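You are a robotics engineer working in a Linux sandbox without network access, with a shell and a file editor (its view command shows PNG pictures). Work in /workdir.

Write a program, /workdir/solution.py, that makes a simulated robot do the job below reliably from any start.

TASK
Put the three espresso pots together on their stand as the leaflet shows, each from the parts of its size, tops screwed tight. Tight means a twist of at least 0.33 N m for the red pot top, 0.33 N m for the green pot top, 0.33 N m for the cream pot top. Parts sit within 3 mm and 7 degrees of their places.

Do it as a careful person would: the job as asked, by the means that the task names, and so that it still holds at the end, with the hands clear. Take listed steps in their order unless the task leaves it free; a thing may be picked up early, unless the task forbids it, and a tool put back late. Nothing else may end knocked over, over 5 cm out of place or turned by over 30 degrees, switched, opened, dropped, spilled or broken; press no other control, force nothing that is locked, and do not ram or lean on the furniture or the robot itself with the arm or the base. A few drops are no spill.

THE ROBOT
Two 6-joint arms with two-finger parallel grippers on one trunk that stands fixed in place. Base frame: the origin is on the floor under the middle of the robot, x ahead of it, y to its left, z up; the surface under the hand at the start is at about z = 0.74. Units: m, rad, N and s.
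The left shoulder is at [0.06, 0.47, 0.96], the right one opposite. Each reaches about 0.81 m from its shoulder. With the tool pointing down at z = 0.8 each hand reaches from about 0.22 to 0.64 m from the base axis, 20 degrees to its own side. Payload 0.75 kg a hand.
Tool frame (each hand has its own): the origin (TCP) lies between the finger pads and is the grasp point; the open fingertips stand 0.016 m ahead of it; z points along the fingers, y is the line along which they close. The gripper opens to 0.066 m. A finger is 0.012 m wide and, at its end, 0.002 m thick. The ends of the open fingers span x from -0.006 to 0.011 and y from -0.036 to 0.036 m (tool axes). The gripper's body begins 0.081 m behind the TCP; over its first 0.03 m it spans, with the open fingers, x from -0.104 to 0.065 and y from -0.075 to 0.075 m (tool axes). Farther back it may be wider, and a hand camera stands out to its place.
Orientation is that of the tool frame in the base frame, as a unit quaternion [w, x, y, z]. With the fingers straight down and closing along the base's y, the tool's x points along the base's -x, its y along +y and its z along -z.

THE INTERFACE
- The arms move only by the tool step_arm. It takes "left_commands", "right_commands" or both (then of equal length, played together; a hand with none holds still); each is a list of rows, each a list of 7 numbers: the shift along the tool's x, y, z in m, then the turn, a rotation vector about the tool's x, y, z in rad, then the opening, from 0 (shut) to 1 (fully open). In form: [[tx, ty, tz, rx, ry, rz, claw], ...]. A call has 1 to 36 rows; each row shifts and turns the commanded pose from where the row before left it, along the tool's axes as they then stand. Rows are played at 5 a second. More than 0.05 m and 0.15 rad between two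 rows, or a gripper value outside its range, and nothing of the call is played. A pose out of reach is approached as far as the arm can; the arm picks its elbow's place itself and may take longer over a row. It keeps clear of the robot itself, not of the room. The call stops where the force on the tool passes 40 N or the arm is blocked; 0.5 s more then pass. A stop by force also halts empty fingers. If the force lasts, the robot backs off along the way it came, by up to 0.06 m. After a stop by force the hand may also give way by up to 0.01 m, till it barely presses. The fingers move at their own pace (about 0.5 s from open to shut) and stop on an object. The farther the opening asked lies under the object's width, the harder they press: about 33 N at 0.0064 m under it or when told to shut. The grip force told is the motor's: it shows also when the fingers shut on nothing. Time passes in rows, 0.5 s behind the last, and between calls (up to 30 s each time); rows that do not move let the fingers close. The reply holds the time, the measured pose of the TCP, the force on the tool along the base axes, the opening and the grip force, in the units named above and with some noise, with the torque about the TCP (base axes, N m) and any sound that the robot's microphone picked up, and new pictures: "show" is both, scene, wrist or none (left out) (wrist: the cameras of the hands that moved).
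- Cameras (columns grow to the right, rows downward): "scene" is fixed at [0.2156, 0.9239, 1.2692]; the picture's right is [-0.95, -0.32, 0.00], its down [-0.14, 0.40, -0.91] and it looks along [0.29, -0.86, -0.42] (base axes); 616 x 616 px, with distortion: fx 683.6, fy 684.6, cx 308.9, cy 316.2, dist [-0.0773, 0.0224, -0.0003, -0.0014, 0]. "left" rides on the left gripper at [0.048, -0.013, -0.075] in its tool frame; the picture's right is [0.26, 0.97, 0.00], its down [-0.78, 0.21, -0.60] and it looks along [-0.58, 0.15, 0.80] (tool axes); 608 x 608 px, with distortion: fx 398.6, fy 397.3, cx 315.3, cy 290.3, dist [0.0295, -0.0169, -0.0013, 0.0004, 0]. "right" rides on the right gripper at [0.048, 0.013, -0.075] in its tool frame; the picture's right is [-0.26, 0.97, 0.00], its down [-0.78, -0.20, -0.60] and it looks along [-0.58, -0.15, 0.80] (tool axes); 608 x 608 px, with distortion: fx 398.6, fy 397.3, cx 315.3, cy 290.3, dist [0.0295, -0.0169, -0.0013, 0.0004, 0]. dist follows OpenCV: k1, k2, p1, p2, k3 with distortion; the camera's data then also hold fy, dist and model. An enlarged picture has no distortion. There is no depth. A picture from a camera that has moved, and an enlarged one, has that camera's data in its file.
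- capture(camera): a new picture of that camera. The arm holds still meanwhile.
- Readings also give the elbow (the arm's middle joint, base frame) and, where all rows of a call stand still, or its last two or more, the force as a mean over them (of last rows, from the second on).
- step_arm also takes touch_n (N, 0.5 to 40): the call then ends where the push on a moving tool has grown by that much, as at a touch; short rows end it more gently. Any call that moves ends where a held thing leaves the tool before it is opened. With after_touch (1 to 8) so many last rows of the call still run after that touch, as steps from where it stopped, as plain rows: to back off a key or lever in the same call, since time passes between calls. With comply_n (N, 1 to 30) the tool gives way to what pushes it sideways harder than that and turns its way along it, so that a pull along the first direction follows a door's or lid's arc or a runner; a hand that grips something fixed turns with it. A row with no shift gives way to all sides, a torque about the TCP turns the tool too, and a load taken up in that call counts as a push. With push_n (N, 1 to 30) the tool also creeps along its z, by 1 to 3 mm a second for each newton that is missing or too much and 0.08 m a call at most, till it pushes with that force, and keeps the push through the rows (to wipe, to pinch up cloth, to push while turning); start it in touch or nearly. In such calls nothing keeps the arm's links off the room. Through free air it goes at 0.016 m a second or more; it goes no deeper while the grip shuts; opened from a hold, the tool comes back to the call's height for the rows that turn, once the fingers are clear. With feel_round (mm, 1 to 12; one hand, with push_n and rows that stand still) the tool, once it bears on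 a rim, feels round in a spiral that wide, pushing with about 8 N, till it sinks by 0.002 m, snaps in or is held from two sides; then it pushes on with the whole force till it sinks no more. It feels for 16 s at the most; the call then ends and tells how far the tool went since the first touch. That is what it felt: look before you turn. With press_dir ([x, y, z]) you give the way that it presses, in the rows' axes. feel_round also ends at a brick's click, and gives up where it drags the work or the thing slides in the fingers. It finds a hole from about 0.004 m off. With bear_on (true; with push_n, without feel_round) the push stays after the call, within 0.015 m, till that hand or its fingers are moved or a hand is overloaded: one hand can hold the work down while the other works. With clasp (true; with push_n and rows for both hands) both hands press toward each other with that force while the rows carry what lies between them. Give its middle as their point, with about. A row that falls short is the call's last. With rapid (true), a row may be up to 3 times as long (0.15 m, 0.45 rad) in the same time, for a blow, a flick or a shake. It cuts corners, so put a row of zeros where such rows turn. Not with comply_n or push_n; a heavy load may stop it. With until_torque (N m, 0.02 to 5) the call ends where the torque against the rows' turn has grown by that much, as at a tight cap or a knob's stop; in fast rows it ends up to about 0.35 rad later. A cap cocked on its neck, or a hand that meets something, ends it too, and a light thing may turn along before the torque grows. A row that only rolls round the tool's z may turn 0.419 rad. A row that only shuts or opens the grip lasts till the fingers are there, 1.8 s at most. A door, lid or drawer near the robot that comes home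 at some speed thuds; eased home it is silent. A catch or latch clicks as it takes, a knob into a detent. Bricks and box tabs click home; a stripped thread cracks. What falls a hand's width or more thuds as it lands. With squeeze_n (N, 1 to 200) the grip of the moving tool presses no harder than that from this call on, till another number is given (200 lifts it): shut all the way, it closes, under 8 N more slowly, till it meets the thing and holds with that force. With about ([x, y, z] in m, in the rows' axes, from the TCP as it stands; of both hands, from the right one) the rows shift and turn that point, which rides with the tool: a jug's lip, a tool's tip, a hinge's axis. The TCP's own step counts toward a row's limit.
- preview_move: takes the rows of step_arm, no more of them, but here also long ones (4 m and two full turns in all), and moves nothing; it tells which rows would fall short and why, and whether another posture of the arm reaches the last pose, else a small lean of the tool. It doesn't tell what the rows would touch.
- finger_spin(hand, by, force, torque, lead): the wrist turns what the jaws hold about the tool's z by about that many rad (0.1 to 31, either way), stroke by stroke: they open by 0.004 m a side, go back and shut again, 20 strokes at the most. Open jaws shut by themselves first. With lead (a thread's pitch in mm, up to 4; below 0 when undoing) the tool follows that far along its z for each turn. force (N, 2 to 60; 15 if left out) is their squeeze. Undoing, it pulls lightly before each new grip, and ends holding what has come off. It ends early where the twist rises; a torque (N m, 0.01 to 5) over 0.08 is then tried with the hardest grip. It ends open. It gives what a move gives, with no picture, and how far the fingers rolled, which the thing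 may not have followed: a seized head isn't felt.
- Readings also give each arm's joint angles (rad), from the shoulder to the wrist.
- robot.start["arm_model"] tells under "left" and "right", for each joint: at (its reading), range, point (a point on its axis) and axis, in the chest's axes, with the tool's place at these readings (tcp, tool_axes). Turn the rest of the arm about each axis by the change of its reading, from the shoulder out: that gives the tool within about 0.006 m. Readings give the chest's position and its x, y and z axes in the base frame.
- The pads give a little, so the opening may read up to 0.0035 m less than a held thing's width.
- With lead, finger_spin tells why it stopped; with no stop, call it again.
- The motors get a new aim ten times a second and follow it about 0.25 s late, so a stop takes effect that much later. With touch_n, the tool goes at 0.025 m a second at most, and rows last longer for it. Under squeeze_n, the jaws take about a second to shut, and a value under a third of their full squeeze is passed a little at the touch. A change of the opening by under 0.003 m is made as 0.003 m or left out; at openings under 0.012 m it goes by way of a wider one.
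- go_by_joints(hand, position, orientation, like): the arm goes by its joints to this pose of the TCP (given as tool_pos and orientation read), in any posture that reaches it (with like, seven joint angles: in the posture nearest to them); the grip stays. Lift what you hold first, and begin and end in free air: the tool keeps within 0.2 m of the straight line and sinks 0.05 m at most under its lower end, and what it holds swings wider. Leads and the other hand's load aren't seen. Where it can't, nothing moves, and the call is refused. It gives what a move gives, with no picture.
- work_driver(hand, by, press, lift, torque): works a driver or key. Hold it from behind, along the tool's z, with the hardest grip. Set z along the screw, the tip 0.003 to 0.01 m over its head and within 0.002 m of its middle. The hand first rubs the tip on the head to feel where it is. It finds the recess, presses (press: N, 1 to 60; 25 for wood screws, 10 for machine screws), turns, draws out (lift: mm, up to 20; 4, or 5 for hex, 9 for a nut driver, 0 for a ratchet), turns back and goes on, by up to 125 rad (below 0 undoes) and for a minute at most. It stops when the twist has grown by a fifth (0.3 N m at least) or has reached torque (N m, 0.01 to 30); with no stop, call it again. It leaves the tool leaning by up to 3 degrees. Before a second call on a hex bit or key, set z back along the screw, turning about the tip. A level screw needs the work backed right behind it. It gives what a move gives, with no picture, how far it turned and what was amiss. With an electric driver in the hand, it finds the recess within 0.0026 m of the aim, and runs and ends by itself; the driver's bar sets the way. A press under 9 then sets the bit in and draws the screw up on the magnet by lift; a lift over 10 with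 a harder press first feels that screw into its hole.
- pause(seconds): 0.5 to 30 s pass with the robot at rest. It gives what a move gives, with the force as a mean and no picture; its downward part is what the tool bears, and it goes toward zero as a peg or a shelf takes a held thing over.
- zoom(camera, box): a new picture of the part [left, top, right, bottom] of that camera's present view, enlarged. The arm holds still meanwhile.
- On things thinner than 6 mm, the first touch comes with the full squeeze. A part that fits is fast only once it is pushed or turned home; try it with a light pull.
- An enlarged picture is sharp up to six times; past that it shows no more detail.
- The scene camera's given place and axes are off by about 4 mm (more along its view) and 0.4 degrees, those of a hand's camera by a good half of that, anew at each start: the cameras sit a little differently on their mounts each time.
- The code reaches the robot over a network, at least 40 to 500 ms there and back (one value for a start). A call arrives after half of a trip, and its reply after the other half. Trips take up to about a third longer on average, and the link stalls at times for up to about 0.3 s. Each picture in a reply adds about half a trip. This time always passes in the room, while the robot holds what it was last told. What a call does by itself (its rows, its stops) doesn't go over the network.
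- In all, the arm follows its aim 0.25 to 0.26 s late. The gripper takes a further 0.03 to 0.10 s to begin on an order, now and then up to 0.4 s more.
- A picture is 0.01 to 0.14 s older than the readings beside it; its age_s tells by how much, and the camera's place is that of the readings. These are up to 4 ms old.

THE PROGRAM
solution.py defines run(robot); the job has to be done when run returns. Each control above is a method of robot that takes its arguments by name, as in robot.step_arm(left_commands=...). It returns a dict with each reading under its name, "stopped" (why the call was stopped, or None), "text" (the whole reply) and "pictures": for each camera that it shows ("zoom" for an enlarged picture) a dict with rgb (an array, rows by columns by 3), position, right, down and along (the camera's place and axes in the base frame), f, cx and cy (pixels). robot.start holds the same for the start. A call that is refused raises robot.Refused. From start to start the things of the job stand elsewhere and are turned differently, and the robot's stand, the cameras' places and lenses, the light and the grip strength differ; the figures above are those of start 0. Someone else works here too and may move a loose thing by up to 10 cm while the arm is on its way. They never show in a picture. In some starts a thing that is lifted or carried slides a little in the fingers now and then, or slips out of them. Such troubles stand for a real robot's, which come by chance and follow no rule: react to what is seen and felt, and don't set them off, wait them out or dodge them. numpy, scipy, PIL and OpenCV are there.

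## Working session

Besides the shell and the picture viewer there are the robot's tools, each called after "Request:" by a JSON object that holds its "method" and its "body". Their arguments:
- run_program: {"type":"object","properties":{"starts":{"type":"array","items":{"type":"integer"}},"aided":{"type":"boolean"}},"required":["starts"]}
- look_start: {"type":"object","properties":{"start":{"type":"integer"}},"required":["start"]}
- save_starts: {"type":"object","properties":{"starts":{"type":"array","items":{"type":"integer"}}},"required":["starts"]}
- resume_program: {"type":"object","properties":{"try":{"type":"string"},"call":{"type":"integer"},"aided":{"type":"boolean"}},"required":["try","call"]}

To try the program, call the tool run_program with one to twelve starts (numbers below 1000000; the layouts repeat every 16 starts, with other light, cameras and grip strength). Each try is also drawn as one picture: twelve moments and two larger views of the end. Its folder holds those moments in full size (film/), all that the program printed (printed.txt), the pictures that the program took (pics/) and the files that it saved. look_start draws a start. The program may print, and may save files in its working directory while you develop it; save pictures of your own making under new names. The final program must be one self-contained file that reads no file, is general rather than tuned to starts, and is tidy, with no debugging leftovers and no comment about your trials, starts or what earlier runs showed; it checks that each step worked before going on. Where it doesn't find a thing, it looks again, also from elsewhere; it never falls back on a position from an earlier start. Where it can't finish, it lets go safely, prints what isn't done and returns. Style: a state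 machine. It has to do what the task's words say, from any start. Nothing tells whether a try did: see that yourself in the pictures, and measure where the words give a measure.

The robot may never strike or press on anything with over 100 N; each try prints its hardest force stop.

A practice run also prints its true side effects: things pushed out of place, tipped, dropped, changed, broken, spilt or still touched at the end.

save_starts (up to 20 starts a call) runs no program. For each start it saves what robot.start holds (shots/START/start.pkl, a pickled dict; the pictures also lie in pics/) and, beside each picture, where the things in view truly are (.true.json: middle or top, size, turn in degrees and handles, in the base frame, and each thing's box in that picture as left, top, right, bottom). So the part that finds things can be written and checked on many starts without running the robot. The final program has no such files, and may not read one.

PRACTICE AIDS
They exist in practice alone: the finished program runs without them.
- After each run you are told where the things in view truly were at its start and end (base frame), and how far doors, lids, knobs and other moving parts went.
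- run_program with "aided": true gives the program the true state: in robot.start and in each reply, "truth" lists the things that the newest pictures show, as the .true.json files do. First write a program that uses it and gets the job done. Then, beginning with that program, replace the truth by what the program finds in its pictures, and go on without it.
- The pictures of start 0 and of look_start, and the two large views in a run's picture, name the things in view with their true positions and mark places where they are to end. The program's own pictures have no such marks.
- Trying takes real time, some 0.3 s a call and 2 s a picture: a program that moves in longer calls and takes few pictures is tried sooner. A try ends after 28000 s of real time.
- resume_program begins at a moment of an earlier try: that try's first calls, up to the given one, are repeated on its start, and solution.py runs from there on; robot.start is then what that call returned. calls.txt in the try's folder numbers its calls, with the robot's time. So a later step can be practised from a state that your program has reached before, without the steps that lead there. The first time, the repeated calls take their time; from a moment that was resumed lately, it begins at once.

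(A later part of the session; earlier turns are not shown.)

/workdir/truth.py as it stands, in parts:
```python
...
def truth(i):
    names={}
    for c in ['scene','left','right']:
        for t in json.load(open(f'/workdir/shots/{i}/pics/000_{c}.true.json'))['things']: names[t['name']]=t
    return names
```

```bash
cd /workdir && cat src/45_search.py src/50_hand.py dev.py build.sh
```

```text
# ---------------------------------------------------------------- searching the table

class Plan:
    """A view redrawn as seen from straight above, where every level circle is a circle again."""

    SIZE, STEP = 512, 1.25 * MM
    WAVES = 2 * np.pi * (np.fft.fftfreq(SIZE, STEP)[None] + 1j * np.fft.fftfreq(SIZE, STEP)[:, None])
    WAVE_NUMBERS = np.linspace(0, np.abs(WAVES).max(), 2000)
    WAVE_INDEX = np.searchsorted(WAVE_NUMBERS, np.abs(WAVES[:, :SIZE // 2 + 1]) * 0.9999)

    def __init__(self, view, middle=None):
        self.view, self.eye = view, view.eye
        if middle is None:
            middle = view.eye + view.pose[:3, 2] * 0.85 * (TABLE - view.eye[2]) / view.pose[2, 2]
        self.corner = np.array(middle[:2]) - self.STEP * self.SIZE / 2
        x, y = np.meshgrid(*(self.corner[:, None] + self.STEP * np.arange(self.SIZE)))
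        pixels = view.project(np.stack([x, y, 0 * x + TABLE], -1))
        picture = view.sample(pixels)
        self.shown = cv2.erode(view.shows(pixels).astype(np.float32), np.ones((5, 5)))
        slope = cv2.Sobel(picture, -1, 1, 0) + 1j * cv2.Sobel(picture, -1, 0, 1)
        field = (slope ** 2).mean(2) * self.shown
        contrast = np.sqrt(np.abs(field)) + 1e-6
        faint = 4 * np.median(contrast[self.shown > 0]) + 8 if self.shown.any() else 1
        self.edges = field / contrast ** 2 * np.tanh(contrast / faint)
        blur = np.exp(-0.5 * (0.8 * MM * np.abs(self.WAVES)) ** 2 - 2j * np.angle(self.WAVES))
        self.spectrum = fft.rfft2(-fft.ifft2(fft.fft2(self.edges) * blur).real.astype(np.float32))

    def onto(self, area, picture, height):
        """A picture in this plan's pixels, carried over to the area's grid for things at a height."""
        gain = (self.eye[2] - TABLE) / (self.eye[2] - height)
        start = (self.eye[:2] + (area.corner - self.eye[:2]) * gain - self.corner) / self.STEP
        matrix = np.c_[np.eye(2) * gain * area.STEP / self.STEP, start]
        return cv2.warpAffine(picture, matrix, area.size, flags=cv2.INTER_LINEAR | cv2.WARP_INVERSE_MAP)

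    def circles(self, area, radius, height):
        """How well a level circle is seen round each point of the area, from 0 to 1."""
        radius = radius * (self.eye[2] - TABLE) / (self.eye[2] - height)
        ring = special.jv(2, self.WAVE_NUMBERS * radius).astype(np.float32)[self.WAVE_INDEX]
        return self.onto(area, fft.irfft2(self.spectrum * ring), height)


class Area:
    """A grid on a part of the table."""

    STEP = 1.5 * MM

    def __init__(self, low, high):
        self.corner = np.array(low[:2], float)
        self.size = tuple(((high[:2] - self.corner) / self.STEP).astype(int).tolist())

    def peaks(self, score, count, apart=15 * MM):
        """The places of the highest peaks, each with its index into the score."""
        width = 2 * int(apart / self.STEP) + 1
        rows, columns = np.nonzero((score == cv2.dilate(score, np.ones((width, width)))) & (score > 0.02))
        order = np.argsort(-score[rows, columns])[:count]
        return [(self.corner + self.STEP * np.array([c, r]), (r, c)) for r, c in zip(rows[order], columns[order])]


def find_stand(view, middle):
    """The fit of the stand, searched by its three rings round a point of the table; None if it isn't seen."""
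    plan, area = Plan(view, middle), Area(middle - 0.3, middle + 0.3)
    rings = [sum(plan.circles(area, outer - inset, TABLE + Stand.RING_TOP - MM) for inset in (0, Stand.RING_WALL))
             for outer in Stand.OUTER]
    rings = [cv2.GaussianBlur(np.maximum(ring, 0) ** 0.5, (0, 0), 1.0) for ring in rings]
    yaws = np.arange(0, 360, 2) * DEG
    best, best_yaw = np.zeros((2,) + rings[0].shape, np.float32)
    for yaw in yaws:
        seats = Stand.SEATS @ turn(Z, yaw)[:2, :2].T / area.STEP
        score = sum(cv2.warpAffine(ring, np.c_[np.eye(2), -seat], area.size) for ring, seat in zip(rings, seats))
        best_yaw[score > best] = yaw
        best = np.maximum(best, score)
    fits = [Fit(Stand(), shift(*place, TABLE) @ turn(Z, best_yaw[index]), [0.01, 0.01, 0.003, 0.005, 0.005, 0.05], [view],
                np.array([6, 5, 4, 3, 3]) * MM) for place, index in area.peaks(best, 4, 5 * MM)]
    return max((fit for fit in fits if fit.support > 0.3), key=lambda fit: fit.support, default=None)


# ---------------------------------------------------------------- an arm with its camera

class Hand(Arm):
    """An arm that looks with its camera."""

    def __init__(self, robot, side):
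        super().__init__(robot, side)
        self.lens = robot.start["pictures"][side]
        self.sightings = []

    def look(self, at=None, radius=None):
        """A new view; enlarged to this radius round a point, if one is given."""
        camera = self.pose() @ self.mount
        if at is None:
            picture = self.robot.capture(camera=self.side)["pictures"][self.side]
        else:
            whole = View(self.lens, camera)
            half = int(np.clip(radius * whole.scale(at), 60, whole.size.min() // 2))
            column, row = np.clip(whole.project(at), half, whole.size - half).astype(int).tolist()
            box = [column - half, row - half, column + half, row + half]
            picture = self.robot.zoom(camera=self.side, box=box)["pictures"]["zoom"]
        return self.view_of(picture)

    def view_of(self, picture):
        view = View(picture, self.pose() @ self.mount)
        view.hand, view.joints = self, self.q.copy()
        view.cover([apply(self.pose(), hull) for hull in Fingers(self.opening).hulls()])
        return view

    def find_mount(self, picture):
        """Corrects the camera's place on the gripper by where it sees the fingers. True if it saw them well."""
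        fingers, view = Fingers(self.opening), View(picture, self.mount)
        start = slid(fingers, np.eye(4), [view], 12 * MM)[0]
        fit = Fit(fingers, np.eye(4), [4 * MM] * 3 + [0.003] * 3, [view],
                  np.array([5, 4, 3, 2, 1, 0.6]) * MM, start=start)
        if fit.support > 0.6:
            self.mount = inverse(fit.pose) @ self.mount
        return fit.support > 0.6

    def facing(self, target, distance, orientation):
        """The tool pose in this orientation that has the target between the fingertips in the picture."""
        eye = self.mount[:3, 3]
        pose = orientation.copy()
        pose[:3, 3] = target - orientation[:3, :3] @ (eye + distance * unit(Fingers.TIP + [6 * MM, 0, 0] - eye))
        return pose

    def heading_to(self, point):
        return np.arctan2(point[1] - self.shoulder[1], point[0] - self.shoulder[0])


class Calibration:
    """The errors of both arms, and the stand's place, from sightings of the stand."""

    OFFSETS = [12, 12, 12, 40, 40, 40]
    FLEX = [10] * 6
    BASE = [10, 5, 2, 3, 3, 1]
    MOUNT = [0.5, 0.3, 0.4, 1.5, 2, 1]
    SPREAD = np.array([OFFSETS, FLEX, BASE, MOUNT]) * 1e-3
    USUAL_FLEX = np.array([0, -5, -8, -6, 4, 0]) * 1e-3

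    def __init__(self, hands, stand):
        self.hands, self.stand, self.first = hands, stand, stand
        self.mounts = [hand.mount for hand in hands]
        self.values = np.zeros(3 + 24 * len(hands))

    def add(self, view, fit):
        """Notes where the stand was relative to the camera, and how sure that is."""
        axes = np.kron(np.eye(2), view.pose[:3, :3])
        doubt = np.linalg.inv(fit.information + np.eye(6)) + np.diag([0.4 * MM] * 3 + [0.0015] * 3) ** 2
        weight = np.linalg.cholesky(np.linalg.inv(axes.T @ doubt @ axes)).T
        view.hand.sightings.append((view.joints, inverse(view.pose) @ fit.pose, weight))

    def adopt(self, values):
        self.values = values
        self.stand = nudged(self.first, np.array([values[0], values[1], 0, 0, 0, values[2] * 4]) * 0.03)
        for hand, mount, own in zip(self.hands, self.mounts, values[3:].reshape(-1, 4, 6) * self.SPREAD):
            hand.offsets, hand.flex = own[0], own[1] + self.USUAL_FLEX
            hand.base = nudged(shift(*hand.shoulder), own[2]) @ shift(*-hand.shoulder)
            hand.mount = nudged(np.eye(4), own[3]) @ mount

    def misses(self, values):
        self.adopt(values)
        found = [values]
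        for hand in self.hands:
            if hand.sightings:
                joints, seen, weights = map(np.array, zip(*hand.sightings))
                expected = inverse(hand.pose(joints) @ hand.mount) @ self.stand
                twist = Rotation.from_matrix(seen[:, :3, :3] @ np.swapaxes(expected[:, :3, :3], 1, 2)).as_rotvec()
                found.append((weights @ np.c_[seen[:, :3, 3] - expected[:, :3, 3], twist][..., None]).ravel())
        return np.concatenate(found)

    def solve(self):
        values = self.values
        for width in (100, 5, 3, 3):
            misses = self.misses(values)
            slope = np.stack([self.misses(values + step) - misses for step in np.eye(len(values)) * 1e-5], 1) / 1e-5
            weights = np.where(np.arange(len(misses)) < len(values), 1, 1 / (1 + (misses / width) ** 2))
            values = values - np.linalg.solve(slope.T @ (slope * weights[:, None]), slope.T @ (weights * misses))
        self.adopt(values)


import json as _json, pickle as _pickle, time as _time
np.set_printoptions(precision=4, suppress=True, linewidth=200)
class Rec:
    """dev wrapper: logs calls and saves pictures under the call number"""
    def __init__(s, robot, n=0):
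        s.robot=robot; s.n=n; s.start=robot.start; s.Refused=robot.Refused; s.log=open('log.jsonl','w'); s.truth={}
        s.note(robot.start)
    def note(s,r):
        for t in r.get('truth',[]) or []: s.truth[t['name']]=dict(t,n=s.n)
    def __getattr__(s,name):
        def call(**kw):
            s.n+=1
            r=getattr(s.robot,name)(**kw); s.note(r)
            d={k:v for k,v in r.items() if k not in('pictures','text','chest axes','chest position')}
            d.update(n=s.n,call=name,kw={k:(len(v) if 'commands' in k else v) for k,v in kw.items()})
            if name not in('step_arm','capture','zoom','pause','go_by_joints') or r.get('stopped') or len(kw)>1: d['text']=r.get('text')
            s.log.write(_json.dumps(d,default=str)+'\n'); s.log.flush()
            return r
        return call
def dump(name,obj): _pickle.dump(obj,open(name+'.pkl','wb'))
def savepic(robot,pic,name,**extra):
    d=dict(pic,**extra); d['rgb']=cv2.imencode('.png',pic['rgb'][...,::-1],[cv2.IMWRITE_PNG_COMPRESSION,1])[1].tobytes()
    dump('p%04d_%s'%(robot.n,name),d)
import sys as _sys, copy as _copy
_send=Arm.send
def _logged(self,aims,**o):
    q0=self.q.copy()
    try: return _send(self,aims,**o)
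    finally:
        with open('lag.jsonl','a') as f: f.write(_json.dumps([self.robot.n,self.side,len(aims),q0.tolist(),self.q.tolist(),self.aim.tolist(),0,self.rising.tolist(),self.opening])+'\n')
Arm.send=_logged
_view_of=Hand.view_of
def _saved(self,p):
    v=_view_of(self,p); v.n=self.robot.n
    savepic(self.robot,p,self.side,side=self.side,q=self.q,opening=self.opening,pose=v.pose,tool=self.pose()); return v
Hand.view_of=_saved
class _P(_pickle.Pickler):
    def persistent_id(s,o):
        if isinstance(o,Rec): return 'robot'
        if isinstance(o,type) and globals().get(o.__name__) is o and o.__module__==__name__: return 'cls:'+o.__name__
        if callable(o) and getattr(o,'__module__',None)==__name__ and globals().get(getattr(o,'__name__','')) is o: return 'cls:'+o.__name__
def checkpoint(robot,state,name=''):
    _P(open('ck%04d%s.pkl'%(robot.n,name),'wb')).dump((robot.n,robot.truth,state))
def restore(robot,path):
    class U(_pickle.Unpickler):
        def persistent_load(s,i): return robot if i=='robot' else globals()[i[4:]]
    robot.n,robot.truth,state=U(open('/workdir/runs/'+path,'rb')).load(); return state
def mm(v): return np.round(np.asarray(v)*1e3,1).tolist()
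def scenezoom(robot,at,r,name='scene'):
    p=robot.scene; v=View(p,camera_pose(p)); half=int(np.clip(r*v.scale(np.array(at)),51,300)); c,w=np.clip(v.project(np.array(at)),half,v.size-half).astype(int).tolist()
    Z_=robot.zoom(camera='scene',box=[c-half,w-half,c+half,w+half])['pictures']['zoom']
    cv2.imwrite('z%04d_%s.png'%(robot.n,name),Z_['rgb'][...,::-1])

_inch=Arm.inch
def _inch2(self,step,point,scale):
    a=apply(self.pose(),point); q=self.aim.copy(); _inch(self,step,point,scale)
    with open('inch.txt','a') as f: print(self.robot.n,'want',mm(step[:3]),'got',mm(apply(self.pose(),point)-a),'dq',mm(self.aim-q),self.reply[self.side+'_force'],file=f)
Arm.inch=_inch2
#!/bin/bash
# build.sh [extra files]: solution.py = src/* + extras
cd /workdir; cat src/*.py "$@" > solution.py; cat src/*.py > lib.py; python3 -m py_compile solution.py
```

```bash
cd /workdir && cat exp.py expl.py e_top.py
```

```text
def run(robot):
    robot=Rec(robot); dump('truth',dict(robot.truth))
    p=robot.start['pictures']['scene']; f=find_stand(View(p,camera_pose(p)),np.array([.5,0,TABLE]))
    stand=shift(*f.pose[:2,3],TABLE)@turn(Z,yaw_of(f.pose))
    hands=[Hand(robot,s) for s in('left','right')]
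    def go(h,P,rest=1): h.follow(np.linspace(h.q,h.joints(P),20),rest=rest)
    def park(h): go(h,shift(.3,-h.mirror*.47,1.03)@tool_down(0),0)
    for h in hands:
        h.synchronise(); park(h); print('mount',h.find_mount(robot.capture(camera=h.side)['pictures'][h.side]),end=' ')
    cal=Calibration(hands,stand)
    for h in hands:
        az=h.heading_to(stand[:3,3])
        for k,(dist,lean,roll,side) in enumerate([(.33,0,0,0),(.25,.1,-1.,0),(.22,.4,-2.2,0),(.22,.35,0,.3),(.22,.8,0,0),(.22,.35,0,-.3),(.25,.1,1.,0),(.22,.4,2.2,0)]):
            for extra in np.arange(0,.9,.05):
                P=h.facing(cal.stand[:3,3],dist,tool_down(az,lean+extra)@turn(X,side)@turn(Z,roll))
                P[2,3]=max(P[2,3],.87)
                if h.margin(h.joints(P))>.08:break
            else: print('--',end=' '); continue
            go(h,P); v=h.look()
            f=Fit(Stand(),slid(Stand(),cal.stand,[v],.06 if not h.sightings else .03)[0],[.02]*3+[.06]*3,[v],np.array([10,7,5,3,2,1.5])*MM)
            print('%.2f'%f.support,end=' ')
            if f.support>.45: cal.add(v,f);cal.solve()
        views=[]
        for dy,x in((.12,.36),(.32,.34),(.52,.36),(.52,.6),(.32,.6),(.1,.58)):
            c=np.array([x,-h.mirror*dy,TABLE]);az=h.heading_to(c)
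            for lean in np.arange(-.25,.9,.05):
                P=h.facing(c,.34,tool_down(az*.6,lean))
                if h.margin(h.joints(P))>.08:break
            go(h,P);h.look()
        park(h)
    dump('cal',dict(stand=cal.stand,**{h.side:(h.offsets,h.flex,h.base,h.mount,h.sightings) for h in hands}))
    print('resid %.2f'%np.abs(cal.misses(cal.values)[51:]).mean())
SHAPES=dict(boiler=boiler_shape,basket=basket_shape,gasket=gasket_shape,disc=disc_shape,top=top_shape,lid=lid_shape)
SZ={'small':0,'medium':1,'large':2,'red':0,'green':1,'cream':2}
class Part:
    def __init__(s,kind,size,pose): s.kind,s.size,s.pose,s.shape=kind,size,pose,SHAPES[kind](size)
class X_:
    shut=0;wall=0;held_view=None
    def __init__(s,robot):
        s.robot=robot; T=dict(robot.truth); s.scene=robot.start['pictures']['scene']
        s.hands=hands=[Hand(robot,x) for x in('left','right')]
        st=T['pot stand']; stand=shift(*st['centre'][:2],TABLE)@turn(Z,st['yaw']*DEG)
        for h in hands:
            h.synchronise(); s.park(h); h.find_mount(robot.capture(camera=h.side)['pictures'][h.side])
        cal=Calibration(hands,stand)
        for h in hands:
            az=h.heading_to(stand[:3,3])
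            for k,(dist,lean,roll,side) in enumerate([(.33,0,0,0),(.25,.1,-1.,0),(.22,.4,-2.2,0),(.22,.35,0,.3),(.22,.35,0,-.3),(.25,.1,1.,0),(.22,.4,2.2,0)]):
                for extra in np.arange(0,.9,.05):
                    P=h.facing(cal.stand[:3,3],dist,tool_down(az,lean+extra)@turn(X,side)@turn(Z,roll))
                    if h.margin(h.joints(P))>.08:break
                else: continue
                P[2,3]=max(P[2,3],.87)
                if h.margin(h.joints(P))<0: continue
                s.go(h,P); v=h.look()
                f=Fit(Stand(),slid(Stand(),cal.stand,[v],.03)[0],[.02]*3+[.06]*3,[v],np.array([10,7,5,3,2,1.5])*MM)
                if f.support>.45: cal.add(v,f);cal.solve()
                else: print('bad stand view',f.support)
            s.park(h)
        s.stand=cal.stand; G=cal.stand@inverse(stand); s.parts={}
        for n,t in T.items():
            if n!='pot stand':
                s.parts[n.split()[-1],SZ[n.split()[0]]]=Part(n.split()[-1],SZ[n.split()[0]],G@shift(*t['centre'][:2],t['foot_top_z'][0])@turn(Z,t['yaw']*DEG+.314))
    def go(s,h,P,rest=1): h.follow(np.linspace(h.q,h.joints(P),20),rest=rest)
    def park(s,h): s.go(h,shift(.3,-h.mirror*.47,1.03)@tool_down(0),0)
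    def seat(s,k): return s.stand@shift(*Stand.SEATS[k],Stand.DECK)
    def grasp(s,pose,height,heading,lean): return shift(*apply(pose,[0,0,height]))@tool_down(heading,lean)@shift(y=s.wall)@shift(*-Fingers.TIP)
    def measure(s,h,part,reach=.012,spread=(.005,.005,.002,.003,.003,.3),hiders=(),pose=None):
        pose=part.pose if pose is None else pose
        v=h.look(apply(pose,[0,0,part.shape.height*.7]),part.shape.radius+.02)
        P=max((slid(part.shape,pose@turn(Z,a),[v],reach,hiders) for a in((0,.157,.314,.471) if part.kind in('boiler','top','lid') else(0,))),key=lambda f:f[1])[0]
        return Fit(part.shape,P,spread,[v],np.array([1.5,1,.6,.5])*MM,hiders)
    def held(s,h,part,v,spread=(.002,.0005,.002,.01,.05,.05)):
        T=h.pose();P=T@part.grip
        f=Fit(part.shape,P,spread,[v],np.array([3,2,1,.6,.5])*MM,axes=T[:3,:3])
        print('  held',v.n,'sup %.2f'%f.support,mm(between(part.grip,inverse(T)@f.pose)),'tilt %.1f'%(tilt_of(f.pose)/DEG),'open',mm(h.opening))
        part.grip=inverse(T)@f.pose
    def pick(s,h,part,height,width,lean,squeeze,heading=None):
        heading=h.heading_to(part.pose[:3,3]) if heading is None else heading
        h.claw=min(1,(width+.014)/FULL_OPENING)
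        G=s.grasp(part.pose,height,heading,lean); over=part.shape.height-height
        s.go(h,shift(z=.92-G[2,3])@G,0); h.glide(shift(z=over+.03)@G,rest=1)
        f=s.measure(h,part); print(part.kind,part.size,'call',s.robot.n,'sup %.2f'%f.support,mm(between(part.pose,f.pose))); part.pose=f.pose
        G=s.grasp(part.pose,height,heading,lean)
        h.glide(shift(z=over+.005)@G,speed=.4); h.settle(shift(z=over+.005)@G,Fingers.TIP,across=.001,along=.002)
        h.glide(G,speed=.15); h.settle(G,Fingers.TIP,across=.001,along=.0008)
        e=between(G,h.pose())
        try: h.grip(s.shut,rest=0,squeeze_n=squeeze)
        except Trouble as e: print(e)
        part.grip=inverse(h.pose())@part.pose; c=apply(part.grip,[0,0,height]); part.grip=shift(y=-c[1]-s.wall)@part.grip
        print('  at',mm(e),'after',mm(between(G,h.pose())[:3]),'open',mm(h.opening),h.reply[h.side+'_grasp_force'])
        h.glide(shift(z=.02)@G,speed=.3); h.glide(shift(z=.93-G[2,3])@G)
    def tool_for(s,h,part,target,heading):
        P=shift(*target[:3,3])@inverse(part.grip); d=wrapped(heading-np.arctan2(-P[0,1],P[1,1]))
        return shift(*target[:3,3])@turn(Z,d)@inverse(part.grip)
    def plan(s,h,a,b):
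        def best(p,lean):
            az=h.heading_to(p)
            for d in(0,.3,-.3,.6,-.6,.9,-.9,1.2,-1.2):
                if all(h.margin(h.joints(shift(*p)@shift(z=dz)@tool_down(az+d,lean)))>.15 for dz in(0,.04,.93-p[2])): return az+d
        for lean in np.arange(0,1.2,.05):
            x,y=best(a,lean),best(b,lean)
            if x is not None and y is not None: print('lean %.2f'%lean); return lean,x,y
    def transfer(s,h,b,height,width,squeeze,target,below,entry,end,hover=.02):
        seat=s.seat(b.size)@shift(z=target) if below is None else shift(*apply(below.pose,[0,0,target]))
        lean,a0,az=s.plan(h,apply(b.pose,[0,0,height]),apply(seat,[0,0,height]))
        s.pick(h,b,height+.003*np.sin(lean),width,lean,squeeze,a0)
        G=s.tool_for(h,b,seat,az)
        s.go(h,shift(z=.93-G[2,3])@G,0); h.glide(shift(z=entry+hover)@G,speed=.5,rest=1)
        v=h.look() if below is None else h.look(apply(seat,[0,0,entry+hover/2]),.06)
        s.held(h,b,v,(.002,.0005,.002,.01,.15,.05) if not s.wall else (.003,.001,.003,.1,.1,.1)); b.pose=h.pose()@b.grip
        if below is None:
            f=Fit(Stand(),s.stand,[.003,.003,.001,.002,.002,.01],[v],np.array([3,2,1,.8])*MM,[p for p in s.parts.values() if p.kind=='boiler'])
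            new=f.pose@shift(*Stand.SEATS[b.size],Stand.DECK)
        else:
            f=Fit(below.shape,slid(below.shape,below.pose,[v],.004,[b])[0],[.003,.003,.0005,.002,.002,.05],[v],np.array([1.5,1,.6,.5])*MM,[b]); new=shift(*apply(f.pose,[0,0,target]))
        print('  target',f.count,'%.2f'%f.support,mm(between(seat,new)[:3])); seat=new
        G=s.tool_for(h,b,seat,az); pt=b.grip[:3,3]
        h.glide(shift(z=entry)@G,speed=.3); ok=h.settle(shift(z=entry)@G,pt,across=.0005,along=.0015)
        print('  above',ok,mm((h.pose()@b.grip)[:3,3]-seat[:3,3]))
        h.sink(shift(z=end)@G,pt); print('  down',s.robot.n,mm((h.pose()@b.grip)[:3,3]-seat[:3,3]),h.reply[h.side+'_force'])
        scenezoom(s.robot,apply(seat,[0,0,height]),.05,b.kind+'_held')
        h.grip(max(h.opening+.008,.013),rest=0); h.glide(shift(z=.03)@G,speed=.3,rest=1)
        scenezoom(s.robot,apply(seat,[0,0,height]),.05,b.kind+'_left')
        f=s.measure(h,b,pose=seat@turn(Z,yaw_of(inverse(seat)@G@b.grip)),spread=(.003,.003,.002,.05,.05,.3));b.pose=f.pose; print('  placed %.2f'%f.support,mm(b.pose[:3,3]-seat[:3,3]),'tilt %.1f'%(tilt_of(f.pose)/DEG))
        h.glide(shift(z=.93-G[2,3])@G)
    def spin_to(s,h,centre,angle,n=6):
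        P=h.pose(); return [shift(*centre)@turn(Z,angle*k/n)@shift(*-np.array(centre))@P for k in range(1,n+1)]
    def pinch(s,h,boiler,heading,lean):
        h.claw=1; G=s.grasp(boiler.pose,boiler.shape.height-.002+.0048*np.sin(lean),heading,lean)
        h.glide(shift(z=.025)@G); h.settle(shift(z=.02)@G,Fingers.TIP,across=.001,along=.004); h.glide(G,speed=.2); h.settle(G,Fingers.TIP,across=.001,along=.001)
        h.grip(0,rest=0,squeeze_n=6); print('  pinch',mm(h.opening)); h.grip(.066,rest=0); h.glide(shift(z=.035)@G,speed=.4,rest=1)
    def watch(s,h,at,r=.075,name=''):
        h.look(np.array(at),r)
    def say(s,h,tag=''):
        r=h.reply;print(tag,s.robot.n,'tcp',mm(h.pose()[:3,3]),'q6 %.2f'%h.q[5],'F',r[h.side+'_force'],'T',r[h.side+'_wrist_torque'],'op',mm(h.opening),r[h.side+'_grasp_force'],r['stopped'] or '', [l for l in r['text'].split('\n') if not l.startswith(('left','right','chest','time'))])
STIFF=np.array([170,275,280,75,75,14.])
def hub(lean,z0=0): return np.array([.002+.012*lean,0,z0])
def spread_pose(rim,heading,lean,z0=0): return shift(*rim)@tool_down(heading,lean)@shift(*-hub(lean,z0))
def strain(h,q,pt,F): return (h.jacobian(q,pt).T@np.array([0,0,-F,0,0,0]))/STIFF
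def wrench(h,pt):
    e=h.aim-h.q-h.lag(h.q,h.rising)-h.trim
    J=h.jacobian(h.q,pt); return np.linalg.solve(J.T,e*STIFF)
def loaded(h,path,pt,F,speed=.6,rest=1):
    pts=h.paced(path,speed); aims=[]
    for step,q in zip(np.diff(np.vstack([path[0],pts]),axis=0),pts):
        h.rising=np.where(np.abs(step)>3e-4,step>0,h.rising)
        aims.append(q+h.lag(q,h.rising)+h.trim+strain(h,q,pt,F))
    h.send(aims+aims[-1:]*rest)
def rep(h,t,G,pt):
    r=h.reply; S=h.side
    print(t,h.robot.n,'off',mm(-h.miss(G,pt)[:3]),np.round(-h.miss(G,pt)[3:]*1e3).astype(int).tolist(),'w',np.round(wrench(h,pt),2).tolist(),'F',r[S+'_force'],'Tz',r[S+'_wrist_torque'][2],'op',mm(h.opening))

def side_watch(s,o,p,dist=.27):
    for lean in np.arange(1.1,0,-.05):
        for d in(0,.3,-.3):
            W=o.facing(p,dist,tool_down(o.heading_to(p)+d,lean))
            if min(o.margin(o.joints(W)),o.margin(o.joints(shift(z=.08)@W)))>.03 and W[2,3]>.86:
                print('watch',lean,d,mm(W[:3,3])); s.go(o,shift(z=.08)@W); o.glide(W); return
def wall_grip(size,facet,pitch,flip,depth=.014):
    H=.062+.008*size; slope=np.arctan(6.8/(45+8*size)); r=(.0308+.004*size-.00105)*np.cos(np.pi/10)-depth*np.tan(slope)
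    return turn(Z,np.pi/10+facet*np.pi/5)@shift(r,0,H-depth)@turn(Y,slope)@turn(Z,flip*np.pi/2)@shift(x=.008*np.sin(pitch))@tool_down(0,pitch)@shift(*-Fingers.TIP)
def sight(s,h,part,orient,dist=.14,**kw):
    c=apply(part.pose,[0,0,part.shape.height*.7]); V=h.facing(c,dist,orient); return V
```

```bash
cd /workdir && cat t_ver.py t_leaf.py sv.py dv.py mock.py truth.py zs.py; ls runs; cat t_top.py
```

```text
from sv import *
SHAPES['cup']=cup_shape
LIFTS=dict(boiler=(0,4,8,12),top=(0,4,8,12),basket=(0,8,11),gasket=(0,8,15),disc=(0,8,15),lid=(0,4,8),cup=(8,))
def patch(kind,sh):
    r,z=sh.rims[0][:2]
    rr={'gasket':[r-2.25],'lid':[.55*r,.8*r]}.get(kind,[.4*r,.7*r])
    return np.vstack([ring_edge(x*MM,z*MM,count=16)[:,:3] for x in rr])
out=[]
for run in sorted(glob.glob('runs/037*'))[int(sys.argv[1]):int(sys.argv[2])]:
    V,C,stand,tr=loadrun(run); t0=time.time()
    plans=[Plan(v) for v in V]; area=Area(np.array([.2,-.75]),np.array([.9,.7]))
    for kind in SHAPES:
        for k in range(3):
            sh=SHAPES[kind](k); maps=[]
            for lift in LIFTS[kind]:
                tot=0;n=1
                for r,z,*_ in sh.rims[:2]:
                    r*=.97 if kind in('top','lid') else 1
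                    for p in plans:
                        tot=tot+p.circles(area,r*MM,TABLE+(z+lift)*MM); n=n+p.onto(area,p.shown,TABLE+(z+lift)*MM)
                maps.append(tot/n)
            S=np.max(maps,0); A=np.argmax(maps,0)
            for p,ix in area.peaks(S,12):
                P=shift(*p,TABLE+LIFTS[kind][A[ix]]*MM); ring=apply(P,sh.rings[:60:5,:3])
                vs=sorted(V,key=lambda v:-v.shows(v.project(ring)).mean()**2*v.scale(P[:3,3])*unit(v.eye-P[:3,3])[2])[:3]
                res=[];cols=[]
                for v in vs:
                    Q=max((slid(sh,P@turn(Z,a),[v],.006) for a in((0,.21,.42) if sh.faceted[1] else(0,))),key=lambda f:f[1])[0]
                    f=Fit(sh,Q,(.005,.005,.003,.05,.05,.3),[v],np.array([3,2,1.5])*MM); res.append((f.support*(f.count+10),f.count))
                    px=v.project(apply(f.pose,patch(kind,sh))); cols.append(v.sample(px)[v.shows(px)])
                res=np.array(res); cols=np.vstack(cols); col=np.median(cols,0) if len(cols) else np.ones(3)
                near=min(tr,key=lambda n:length(tr[n]['c'][:2]-p)); d=length(tr[near]['c'][:2]-p)
                out.append(dict(run=run[-2:],kind=kind,k=k,p=p,ring=S[ix],sup=res[:,0].sum()/(res[:,1].sum()+20),col=col,near=near if d<.025 else None,lift=LIFTS[kind][A[ix]]))
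    print(run,time.time()-t0,flush=True)
pickle.dump(out,open('/tmp/ver%s.pkl'%sys.argv[1],'wb'))
from sv import *
class Leaflet:
    def __init__(s,w=205,L=305,lean=.53,z=2): s.w,s.L,s.lean,s.z=w*MM,L*MM,lean,z*MM
    def edges(s,eye):
        c=apply(shift(z=s.z)@turn(Y,s.lean),[(0,s.w,0),(0,s.w,s.L),(0,-s.w,s.L),(0,-s.w,0)])
        return np.vstack([line_edge(a,b,count=40) for a,b in zip(c,np.roll(c,-1,0))])
D=[]
for run in sorted(glob.glob('runs/037*'))[:8]:
    V,C,stand,tr=loadrun(run); t0=time.time(); vs=C+[V[5],V[11]]
    r=[slid(Leaflet(),shift(.7,stand[1,3],TABLE)@turn(Z,a*DEG),vs,.12) for a in range(-20,21,4)]
    P,m=max(r,key=lambda r:r[1]); f=Fit(Leaflet(),P,[.02,.02,.002,.005,.005,.1],vs,np.array([10,7,5,3,2])*MM)
    print(run[-2:],np.round([x[1] for x in r],2),round(f.support,2),f.pose[:2,3],round(yaw_of(f.pose)/DEG,1),stand[:2,3],round(time.time()-t0,1)); D.append((vs,P,f.pose))
x=dict(w=205,L=305,lean=.53,z=2);st=dict(w=3,L=6,lean=.02,z=2)
def ev(x):
    F=[Fit(Leaflet(**x),P,[.02,.02,.002,.005,.005,.1],vs,np.array([4,2])*MM,start=Q) for vs,P,Q in D[:3]]; return np.mean([f.support for f in F]),F
for it in range(2):
    for n in x:
        c=[(ev(dict(x,**{n:x[n]+d}))[0],x[n]+d) for d in np.array([-3,-2,-1,0,1,2,3])*st[n]*(1 if it<1 else .4)]; x[n]=round(max(c)[1],3)
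    e,F=ev(x); print(x,e); D=[(a,b,f.pose) for (a,b,_),f in zip(D,F)]
sheet([drawo(o,F[0].pose) for o in F[0].outlines if len(o.local)>40][:8],4,400)
from dv import *
import time
SZ={'small':0,'medium':1,'large':2,'red':0,'green':1,'cream':2}
SHAPES=dict(boiler=boiler_shape,basket=basket_shape,gasket=gasket_shape,disc=disc_shape,top=top_shape,lid=lid_shape)
def loadrun(run):
    """views re-posed with the final calibration, truth in the calibrated frame"""
    cal=pickle.load(open(run+'/cal.pkl','rb')); H={}
    for s in('left','right'):
        h=H[s]=Hand(R0,s); h.offsets,h.flex,h.base,h.mount,h.sightings=cal[s]
    V=[]
    for f in sorted(glob.glob(run+'/p[0-9]*.pkl')):
        p=loadpic(f); h=H[p['side']]; h.q=p['q']; h.opening=p['opening']; v=h.view_of(p); v.name=os.path.basename(f)[1:5]; V.append(v)
    L=[v for v in V if v.hand.side=='left']; R=[v for v in V if v.hand.side=='right']
    T=pickle.load(open(run+'/truth.pkl','rb')); st=T['pot stand']
    G=cal['stand']@inverse(shift(*st['centre'][:2],TABLE)@turn(Z,st['yaw']*DEG))
    tr={(n.split()[-1],SZ[n.split()[0]]):dict(t,c=apply(G,t['centre'])) for n,t in T.items() if n!='pot stand'}
    return L[-6:]+R[-6:],L[:-6]+R[:-6],cal['stand'],tr
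from lib import *
import pickle,json,glob,os,sys
from PIL import Image
np.set_printoptions(precision=3,suppress=True,linewidth=200)
def oldpic(path):
    d=json.load(open(path.replace('.png','.json'))); d['rgb']=np.array(Image.open(path).convert('RGB')); return d
def loadpic(f):
    d=pickle.load(open(f,'rb')); d['rgb']=cv2.imdecode(np.frombuffer(d['rgb'],np.uint8),1)[...,::-1].copy(); return d
def drawo(o,pose=None,im=None,k=1,col=(255,0,0)):
    v=o.view
    if im is None: im=cv2.resize(v.rgb,None,fx=k,fy=k,interpolation=cv2.INTER_CUBIC)
    px=o.pixels if pose is None else v.project(apply(pose,o.local))
    m=o.misses(pose) if pose is not None else o.offsets
    for u,s,e in zip((px+.5)*k-.5,o.strengths,m):
        cv2.circle(im,(int(u[0]*16),int(u[1]*16)),12,(0,0,255) if (s>2 and abs(e)<1.2) else col,-1,cv2.LINE_AA,4)
    return im
def sheet(ims,cols,size=None,out='v/a.png',labels=None):
    if size: ims=[cv2.resize(i,(size,int(size*i.shape[0]/i.shape[1])),interpolation=cv2.INTER_AREA if size<i.shape[1] else cv2.INTER_CUBIC) for i in ims]
    h=max(i.shape[0] for i in ims);w=max(i.shape[1] for i in ims);R=(len(ims)+cols-1)//cols
    M=np.zeros((h*R,w*cols,3),np.uint8)
    for k,i in enumerate(ims):
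        M[k//cols*h:k//cols*h+i.shape[0],k%cols*w:k%cols*w+i.shape[1]]=i
        if labels is not None:
            cv2.putText(M,str(labels[k]),(k%cols*w+3,k//cols*h+13),0,.45,(0,0,0),3);cv2.putText(M,str(labels[k]),(k%cols*w+3,k//cols*h+13),0,.45,(255,255,0))
    Image.fromarray(M).save(out)
class R0: start=pickle.load(open('/workdir/shots/0/start.pkl','rb'))
"""python3 mock.py RUN CALL : dry-runs solution.py against ideal arms and blank pictures"""
import sys,os,json,runpy,pickle,numpy as np
sys.path.insert(0,'/workdir'); import lib
from lib import *
class Mock:
    class Refused(Exception): pass
    def __init__(s,start,reply=None):
        s.start=start; s.arms={k:Arm(s,k) for k in('left','right')}; s.t=0
        for k,a in s.arms.items():
            if reply: a.read(reply)
            a.cmd=a.frames(a.q)[5]
    def reply(s):
        r=dict(stopped=None,text='',pictures={},time_s=s.t)
        for k,a in s.arms.items():
            q=np.zeros(7);q[REAL_JOINTS]=a.q*a.signs
            r.update({k+'_joint angles':q.tolist(),k+'_tool_pos':a.frames(a.q)[5][:3,3].tolist(),k+'_opening':a.opening,k+'_force':[0,0,0],k+'_wrist_torque':[0,0,0],k+'_grasp_force':0})
        return r
    def step_arm(s,**kw):
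        for k,a in s.arms.items():
            rows=kw.get(k+'_commands',[]); assert len(rows)<=36
            for r in rows:
                r=np.array(r);assert length(r[:3])<=.05 and (length(r[3:6])<=.15 or abs(r[5])<.42) and 0<=r[6]<=1,r
                a.cmd=a.cmd@nudged(np.eye(4),r[:6]);a.opening=max(r[6]*.066,.005);s.t+=.2
                q=a.solve(a.cmd)
                if not np.isnan(q).any(): a.q=q
        return s.reply()
    def pic(s,c): return dict(s.start['pictures'][c],rgb=np.full((608,608,3),128,np.uint8))
    def capture(s,camera): return dict(pictures={camera:s.pic(camera)})
    def zoom(s,camera,box): return dict(pictures={'zoom':s.pic(camera)})
    def __getattr__(s,n): return lambda **kw:s.reply()
if __name__=='__main__':
    L=[json.loads(l) for l in open('/workdir/runs/%s/log.jsonl'%sys.argv[1])]
    r=[l for l in L if l['n']<=int(sys.argv[2]) and 'left_opening' in l][-1]
    os.makedirs('/tmp/mock',exist_ok=True);os.chdir('/tmp/mock')
    runpy.run_path('/workdir/solution.py')['run'](Mock(pickle.load(open('/workdir/shots/0/start.pkl','rb')),r))
import json,numpy as np
def truth(i):
    names={}
    for c in ['scene','left','right']:
        for t in json.load(open(f'/workdir/shots/{i}/pics/000_{c}.true.json'))['things']: names[t['name']]=t
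    return names
from dv import *
run=sys.argv[1] if len(sys.argv)>1 else sorted(glob.glob('runs/*'))[-1]
a,b=(int(sys.argv[2]),int(sys.argv[3])) if len(sys.argv)>3 else (0,9999)
fs=sorted([f for f in glob.glob(run+'/z[0-9]*.png')+glob.glob(run+'/p[0-9]*.pkl') if a<=int(os.path.basename(f)[1:5])<=b],key=lambda f:os.path.basename(f)[1:5])
if len(sys.argv)>4: fs=[f for f in fs if os.path.basename(f)[0] in sys.argv[4]]
n=len(fs);c=6 if n>16 else 5 if n>12 else 4
sheet([np.array(Image.open(f).convert('RGB')) if f.endswith('png') else loadpic(f)['rgb'] for f in fs],c,1600//c,labels=[f.split('/')[-1][:-4] for f in fs])
002_start0
003_start0
004_start0
005_start1
005_start2
005_start3
006_start0
006_start1
007_start0
007_start2
007_start5
008_start13
009_start13
010_start0
011_start0
012_start0
013_start0
014_start0
015_start0
016_start0
017_start0
018_start0
019_start0
020_start0
021_start0
022_start0
023_start0
024_start0
025_start0
026_start0
027_start0
028_start0
029_start0
030_start0
031_start0
032_start0
033_start0
034_start0
035_start0
036_start0
037_start16
037_start17
037_start18
037_start19
037_start20
037_start21
037_start22
037_start23
from sv import *
from scipy.optimize import minimize
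def top(k,ro=31.5,ri=29,wr=24,wz=17,col=26,colz=10,colr=2):
    rim,collar,H=ro+4*k,col+4*k,62+8*k; waist=wr+4*k
    return Lathe([(0,0,collar),(15,0,collar),(wz,0,waist),(wz+.1,waist-2.5,waist),(H,ri+4*k,rim)],
      [(rim,H,-1,0),(ri+4*k,H,1,0),(collar,.3,0,0),(waist,wz+.2,0,0)],faceted=(16,H+1),ribs=[(waist+.05,wz+.5,rim+.05,H)])
D=[]
for f,k,c in(('034_start0/p0464_left',2,(.53,-.024,.815)),('029_start0/p0359_left',0,(.380,.393,.748)),('029_start0/p0394_left',1,(.508,.337,.748)),('029_start0/p0422_left',2,(.62,.401,.748)),('021_start0/p0359_left',0,(.380,.393,.748))):
    p=loadpic('runs/'+f+'.pkl'); v=View(p,p['pose']); v.cover([apply(p['tool'],h) for h in Fingers(p['opening']).hulls()]); sh=top(k)
    P=max((slid(sh,shift(*c)@turn(Z,a),[v],.02) for a in(0,.157,.314,.471)),key=lambda f:f[1])[0]
    F=Fit(sh,P,(.005,.005,.002,.01,.01,.3),[v],np.array([2,1.5,1,.6,.5])*MM); D.append([v,k,P,F.pose]); print(round(F.support,2),F.pose[:3,3]*1e3)
x=dict(ro=31.5,ri=29,wr=24,wz=17,col=26)
def ev(x):
    F=[Fit(top(k,**x),P,(.005,.005,.002,.01,.01,.3),[v],np.array([1,.6,.5])*MM,start=Q) for v,k,P,Q in D]; return np.mean([f.support for f in F]),F
for it in range(3):
    for n in x:
        c=[(ev(dict(x,**{n:x[n]+d}))[0],x[n]+d) for d in np.array([-4,-2,-1,0,1,2,4])*(.3 if it<2 else .12)]; x[n]=round(max(c)[1],2)
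    e,F=ev(x); print(x,round(e,2),[round(f.support,2) for f in F],[round((f.pose[2,3]-d[2][2,3])*1e3,1) for f,d in zip(F,D)])
    for d,f in zip(D,F): d[3]=f.pose
sheet([drawo(f.outlines[0],f.pose,k=1.1) for f in F[:4]],2)
```

View /workdir/start0/pics/000_scene.png

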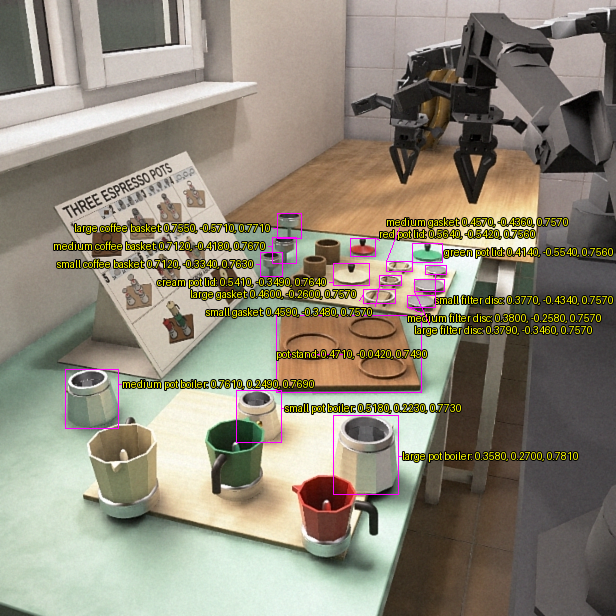

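```bash
cd /workdir && ls runs/036_start0 | head -30; for r in 034 035 036; do ls runs/${r}_start0/*.py 2>/dev/null; done; cat runs/036_start0/printed.txt | cut -c1-220 | head -50
```

```text
calls.txt
ck0649.pkl
film
film.png
inch.txt
lag.jsonl
log.jsonl
p0476_right.pkl
p0492_right.pkl
p0507_right.pkl
p0522_right.pkl
p0539_right.pkl
p0555_right.pkl
p0571_right.pkl
p0587_right.pkl
p0595_right.pkl
p0604_right.pkl
p0612_right.pkl
p0620_right.pkl
p0628_right.pkl
p0636_right.pkl
p0644_right.pkl
p0649_right.pkl
pics
printed.txt
solution.py
runs/034_start0/solution.py
runs/035_start0/solution.py
runs/036_start0/solution.py
[-0.9149  0.8521  0.9809  0.6733  0.6826 -0.8757]
press 474 off [-2.9, 1.4, -1.4] [0, 7, -2] e [1, 45, -2, -12, 23, 4] F 6 5 Tz -0.26 op 51.9
turn 0 475 off [-0.3, 2.7, -1.5] [5, 5, 9] e [-1, 40, 6, 6, 20, 9] F 17 17 Tz 0.29 op 52.4
turn 1 484 off [-0.0, 2.2, -0.4] [8, -2, -5] e [-2, 37, 17, 7, 9, -4] F 18 16 Tz 0.28 op 54.5
turn 2 491 off [0.4, 1.9, -0.4] [13, -2, -10] e [-2, 32, 28, -1, 0, 0] F 17 14 Tz 0.3 op 54.3
turn 3 499 off [-0.9, 0.6, -0.7] [17, -8, -10] e [3, 34, 25, -12, 6, 6] F 15 15 Tz 0.26 op 53.0
press 505 off [-0.8, -1.1, -0.9] [0, -5, -1] e [3, 32, 18, -25, 17, 10] F 14 16 Tz -0.26 op 52.6
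turn 4 506 off [-1.2, 1.2, -0.4] [12, 2, 0] e [2, 38, 18, -5, 9, 14] F 13 15 Tz 0.29 op 53.6
turn 5 514 off [-1.1, 2.5, -0.8] [12, 3, -2] e [-1, 39, 14, -1, 7, 8] F 13 14 Tz 0.31 op 53.8
turn 6 521 off [-0.7, 1.6, -0.3] [9, 6, 5] e [1, 37, 19, -5, 9, 20] F 14 16 Tz 0.32 op 54.7
turn 7 530 off [-0.9, 1.7, 0.1] [14, 6, -1] e [0, 36, 25, -11, 0, 21] F 15 14 Tz 0.23 op 54.9
press 537 off [-1.2, 0.7, -1.7] [8, -2, -1] e [2, 35, 14, -23, 12, 4] F 2 15 Tz -0.03 op 50.9
turn 8 538 off [-2.2, 2.8, 0.2] [14, 5, -3] e [0, 43, 10, -3, 4, 10] F 15 16 Tz 0.31 op 54.9
turn 9 547 off [-0.1, 2.0, 0.2] [5, 7, -2] e [-3, 36, 22, 7, 2, 6] F 19 15 Tz 0.27 op 54.9
turn 10 554 off [-0.9, 1.6, -0.9] [16, -15, -17] e [1, 38, 15, 0, 10, -16] F 15 14 Tz 0.28 op 52.8
turn 11 563 off [-1.0, 2.3, 0.1] [7, 4, 1] e [-1, 41, 11, 6, 11, 6] F 14 15 Tz 0.27 op 54.0
press 569 off [-0.1, 0.8, -1.1] [17, -6, -9] e [1, 33, 20, -21, 10, -13] F 3 14 Tz -0.24 op 51.7
turn 12 570 off [-0.3, 1.3, -0.8] [14, -16, -18] e [0, 35, 19, 3, 9, -19] F 15 15 Tz 0.33 op 52.4
turn 13 579 off [-1.1, 3.2, -0.2] [16, 1, -6] e [-1, 60, 27, 1, 11, 8] F 20 22 Tz 0.27 op 53.8
turn 14 586 off [-1.4, 3.6, 0.5] [14, -7, -12] e [-2, 65, 17, 12, 17, -12] F 20 22 Tz 0.36 op 54.9
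turn 15 594 off [0.2, 3.7, 0.5] [8, 9, 0] e [-5, 59, 29, 13, 9, 6] F 19 22 Tz 0.59 op 54.3
press 602 off [-1.1, 1.0, -1.1] [-3, 6, 6] e [0, 57, 24, -21, 23, 8] F 16 24 Tz 0.1 op 51.5
turn 16 603 off [-2.5, 3.3, -0.5] [5, 11, -1] e [-2, 65, 13, 24, 18, -2] F 12 20 Tz 0.72 op 51.9
turn 17 611 off [-0.3, 4.6, 0.5] [13, 5, 1] e [-4, 64, 21, 5, 15, 10] F 21 23 Tz 0.88 op 54.1
turn 18 619 off [0.3, 4.0, 0.7] [9, 9, -3] e [-6, 58, 32, 12, 4, 6] F 23 23 Tz 0.83 op 53.6
turn 19 627 off [-1.0, 4.4, 0.5] [11, 11, 6] e [-3, 65, 19, 5, 15, 18] F 21 22 Tz 0.79 op 53.8
press 634 off [0.5, 1.1, 0.0] [-1, -5, 3] e [0, 56, 24, -34, 27, 12] F 13 26 Tz -0.14 op 52.8
turn 20 635 off [-0.4, 4.4, 0.7] [8, 5, 1] e [-5, 64, 19, 14, 16, 3] F 18 23 Tz 0.66 op 54.0
turn 21 643 off [0.4, 4.3, 1.1] [10, 10, -2] e [-6, 59, 32, 9, 4, 10] F 13 22 Tz 0.75 op 54.3
```

```bash
cd /workdir && python3 -c "
from truth import *
import numpy as np
for i in range(16):
    t=truth(i); s=t['pot stand']
    print(i,'stand',np.round(s['centre'][:2],2).tolist(),round(s['yaw']),'|',' '.join('%s%s(%.2f,%.2f,%d)'%(n.split()[0][0],n.split()[-1][:3],*v['centre'][:2],round((v['foot_top_z'][0]-.74)*1e3)) for n,v in t.items() if n!='pot stand' and n.split()[-1] in ('boiler','top','basket')))
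print(truth(5))
" | cut -c1-1200
```

```text
0 stand [0.47, -0.04] -71 | sboi(0.52,0.22,8) sbas(0.71,-0.33,0) mboi(0.76,0.25,0) mbas(0.71,-0.42,0) lboi(0.36,0.27,8) lbas(0.76,-0.57,0)
1 stand [0.42, 0.13] -86 | sboi(0.45,0.43,8) sbas(0.58,-0.03,0) mboi(0.56,0.40,8) mbas(0.54,-0.33,0) lboi(0.30,0.36,8) lbas(0.45,-0.35,0)
2 stand [0.45, 0.03] -26 | sboi(0.79,0.30,0) sbas(0.66,-0.32,0) mboi(0.55,0.33,8) mbas(0.56,-0.30,10) lboi(0.38,0.28,8) lbas(0.51,-0.54,0)
3 stand [0.48, 0.01] 176 | sboi(0.40,0.22,8) sbas(0.31,-0.19,0) mboi(0.65,0.21,0) mbas(0.63,-0.37,0) lboi(0.30,0.23,8) lbas(0.57,-0.45,9)
4 stand [0.48, -0.08] 2 | sboi(0.52,0.10,0) sbas(0.64,-0.29,0) mboi(0.70,0.25,0) mbas(0.45,-0.54,0) lboi(0.29,0.09,0) lbas(0.64,-0.54,0)
5 stand [0.47, 0.05] -95 | sboi(0.47,0.28,8) sbas(0.65,-0.27,0) mboi(0.58,0.26,-2) mbas(0.56,-0.13,-23) lboi(0.32,0.30,8) lbas(0.75,-0.33,0)
6 stand [0.56, -0.05] 94 | sboi(0.50,0.15,8) sbas(0.70,-0.40,0) mboi(0.60,0.17,8) mbas(0.62,-0.41,10) lboi(0.38,0.18,8) lbas(0.44,-0.61,0)
7 stand [0.59, 0.07] -70 | sboi(0.55,0.28,8) sbas(0.75,-0.20,0) mboi(0.65,0.30,8) mbas(0.75,-0.28,0) lboi(0.42,0.36,8) lbas(0.73,-0.46,0)
8 stand [0.45, -0.06] 14 | sboi(0.47,0.21,8) sbas(0.64,-0.23,-24) mboi(0.61,0.26,8) mbas(0.64,-0.33,-24) lboi(0.32,0.14,8) lbas(0.75,-0.40,0)
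9 stand [0.57, 0.06] -90 | sboi(0.57,0.26,8) sbas(0.68,-0.10,0) mboi(0.68,0.31,8) mbas(0.73,-0.29,0) lboi(0.40,0.10,0) lbas(0.76,-0.47,0)
10 stand [0.5, -0.08] -96 | sboi(0.47,0.14,8) sbas(0.29,-0.15,0) mboi(0.58,0.13,8) mbas(0.37,-0.59,0) lboi(0.34,0.12,8) lbas(0.51,-0.50,8)
11 stand [0.52, 0.0] 21 | sboi(0.47,0.22,8) sbas(0.52,-0.43,8) mboi(0.57,0.24,8) mbas(0.44,-0.49,0) lboi(0.32,0.29,-1) lbas(0.69,-0.37,-33)
12 stand [0.51, -0.05] -92 | sboi(0.43,0.23,8) sbas(0.63,-0.52,0) mboi(0.56,0.23,8) mbas(0.42,-0.54,0) lboi(0.30,0.17,8) lbas(0.67,-0.40,0)
13 stand [0.47, 0.02] -87 | sboi(0.47,0.26,8) sbas(0.57,-0.16,0) mboi(0.59,0.22,8) mbas(0.49,-0.48,0) lboi(0.31,0.22,8) lbas(0.57,-0.40,9)
14 stand [0.51, -0.09] -84 | sboi(0.50,0.39,-3) sbas(0.60,-0.30,8) mboi(0.46,0.14,8) mbas(0.63,-0.48,0) lboi(0.35,0.20,8) lbas(0.63,-0.62,0)
15 stand [0.42, 0.06] 2 | sboi(0.45,0.28,8) sbas(0.58,-0.12,8) mboi(0.56,0.32,8) mbas(0.60,-0.23,0) lboi(0.32,0.25,8) lbas(0.51,-0.45,0)
{'pot stand': {'name': 'pot stand', 'centre': [0.474, 0.049, 0.749], 'size': [0.25, 0.217, 0.018], 'yaw': -95.0, 'tilt': 0, 'foot_top_z': [0.74, 0.758], 'box': [522, -34, 640, 140]}, 'small pot boiler': {'name': 'small pot boiler', 'centre': [0.465, 0.283, 0.773], 'size': [0.061, 0.064, 0.05], 'yaw': -66.0, 'tilt': 0, 'foot_top_z': [0.748, 0.798]}, 'small coffee basket': {'name': 'small coffee basket', 'centre': [0.651, -0.269, 0.763], 'size': [0.044, 0.044, 0.046], 'yaw': -38.0, 'tilt': 0, 'foot_top_z': [0.74, 0.786], 'box': [344, 309, 380, 347]}, 'small gasket': {'name': 'small gasket', 'centre': [0.408, -0.26, 0.757], 'size': [0.045, 0.045, 0.004], 'yaw': -90.0, 'tilt': 0, 'foot_top_z': [0.755, 0.758], 'box': [286, 96, 337, 150]}, 'small filter disc': {'name': 'small filter disc', 'centre': [0.328, -0.348, 0.757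], 'size': [0.045, 0.045, 0.004], 'yaw': -90.0, 'tilt': 0, 'foot_top_z': [0.755, 0.759], 'box': [152, 23, 207, 87]}, 'red pot lid': {'name': 'red pot lid', 'centre': [0.529, -0.398, 0.763], 'size': [0.062, 0.059, 0.033], 'yaw': 79.0, 'tilt': 16, 'foot_top_z': [0.737, 0.788], 'box': [205, 240, 255, 284]}, 'medium pot boiler': {'name': 'medium pot boiler', 'centre': [0.577,
```

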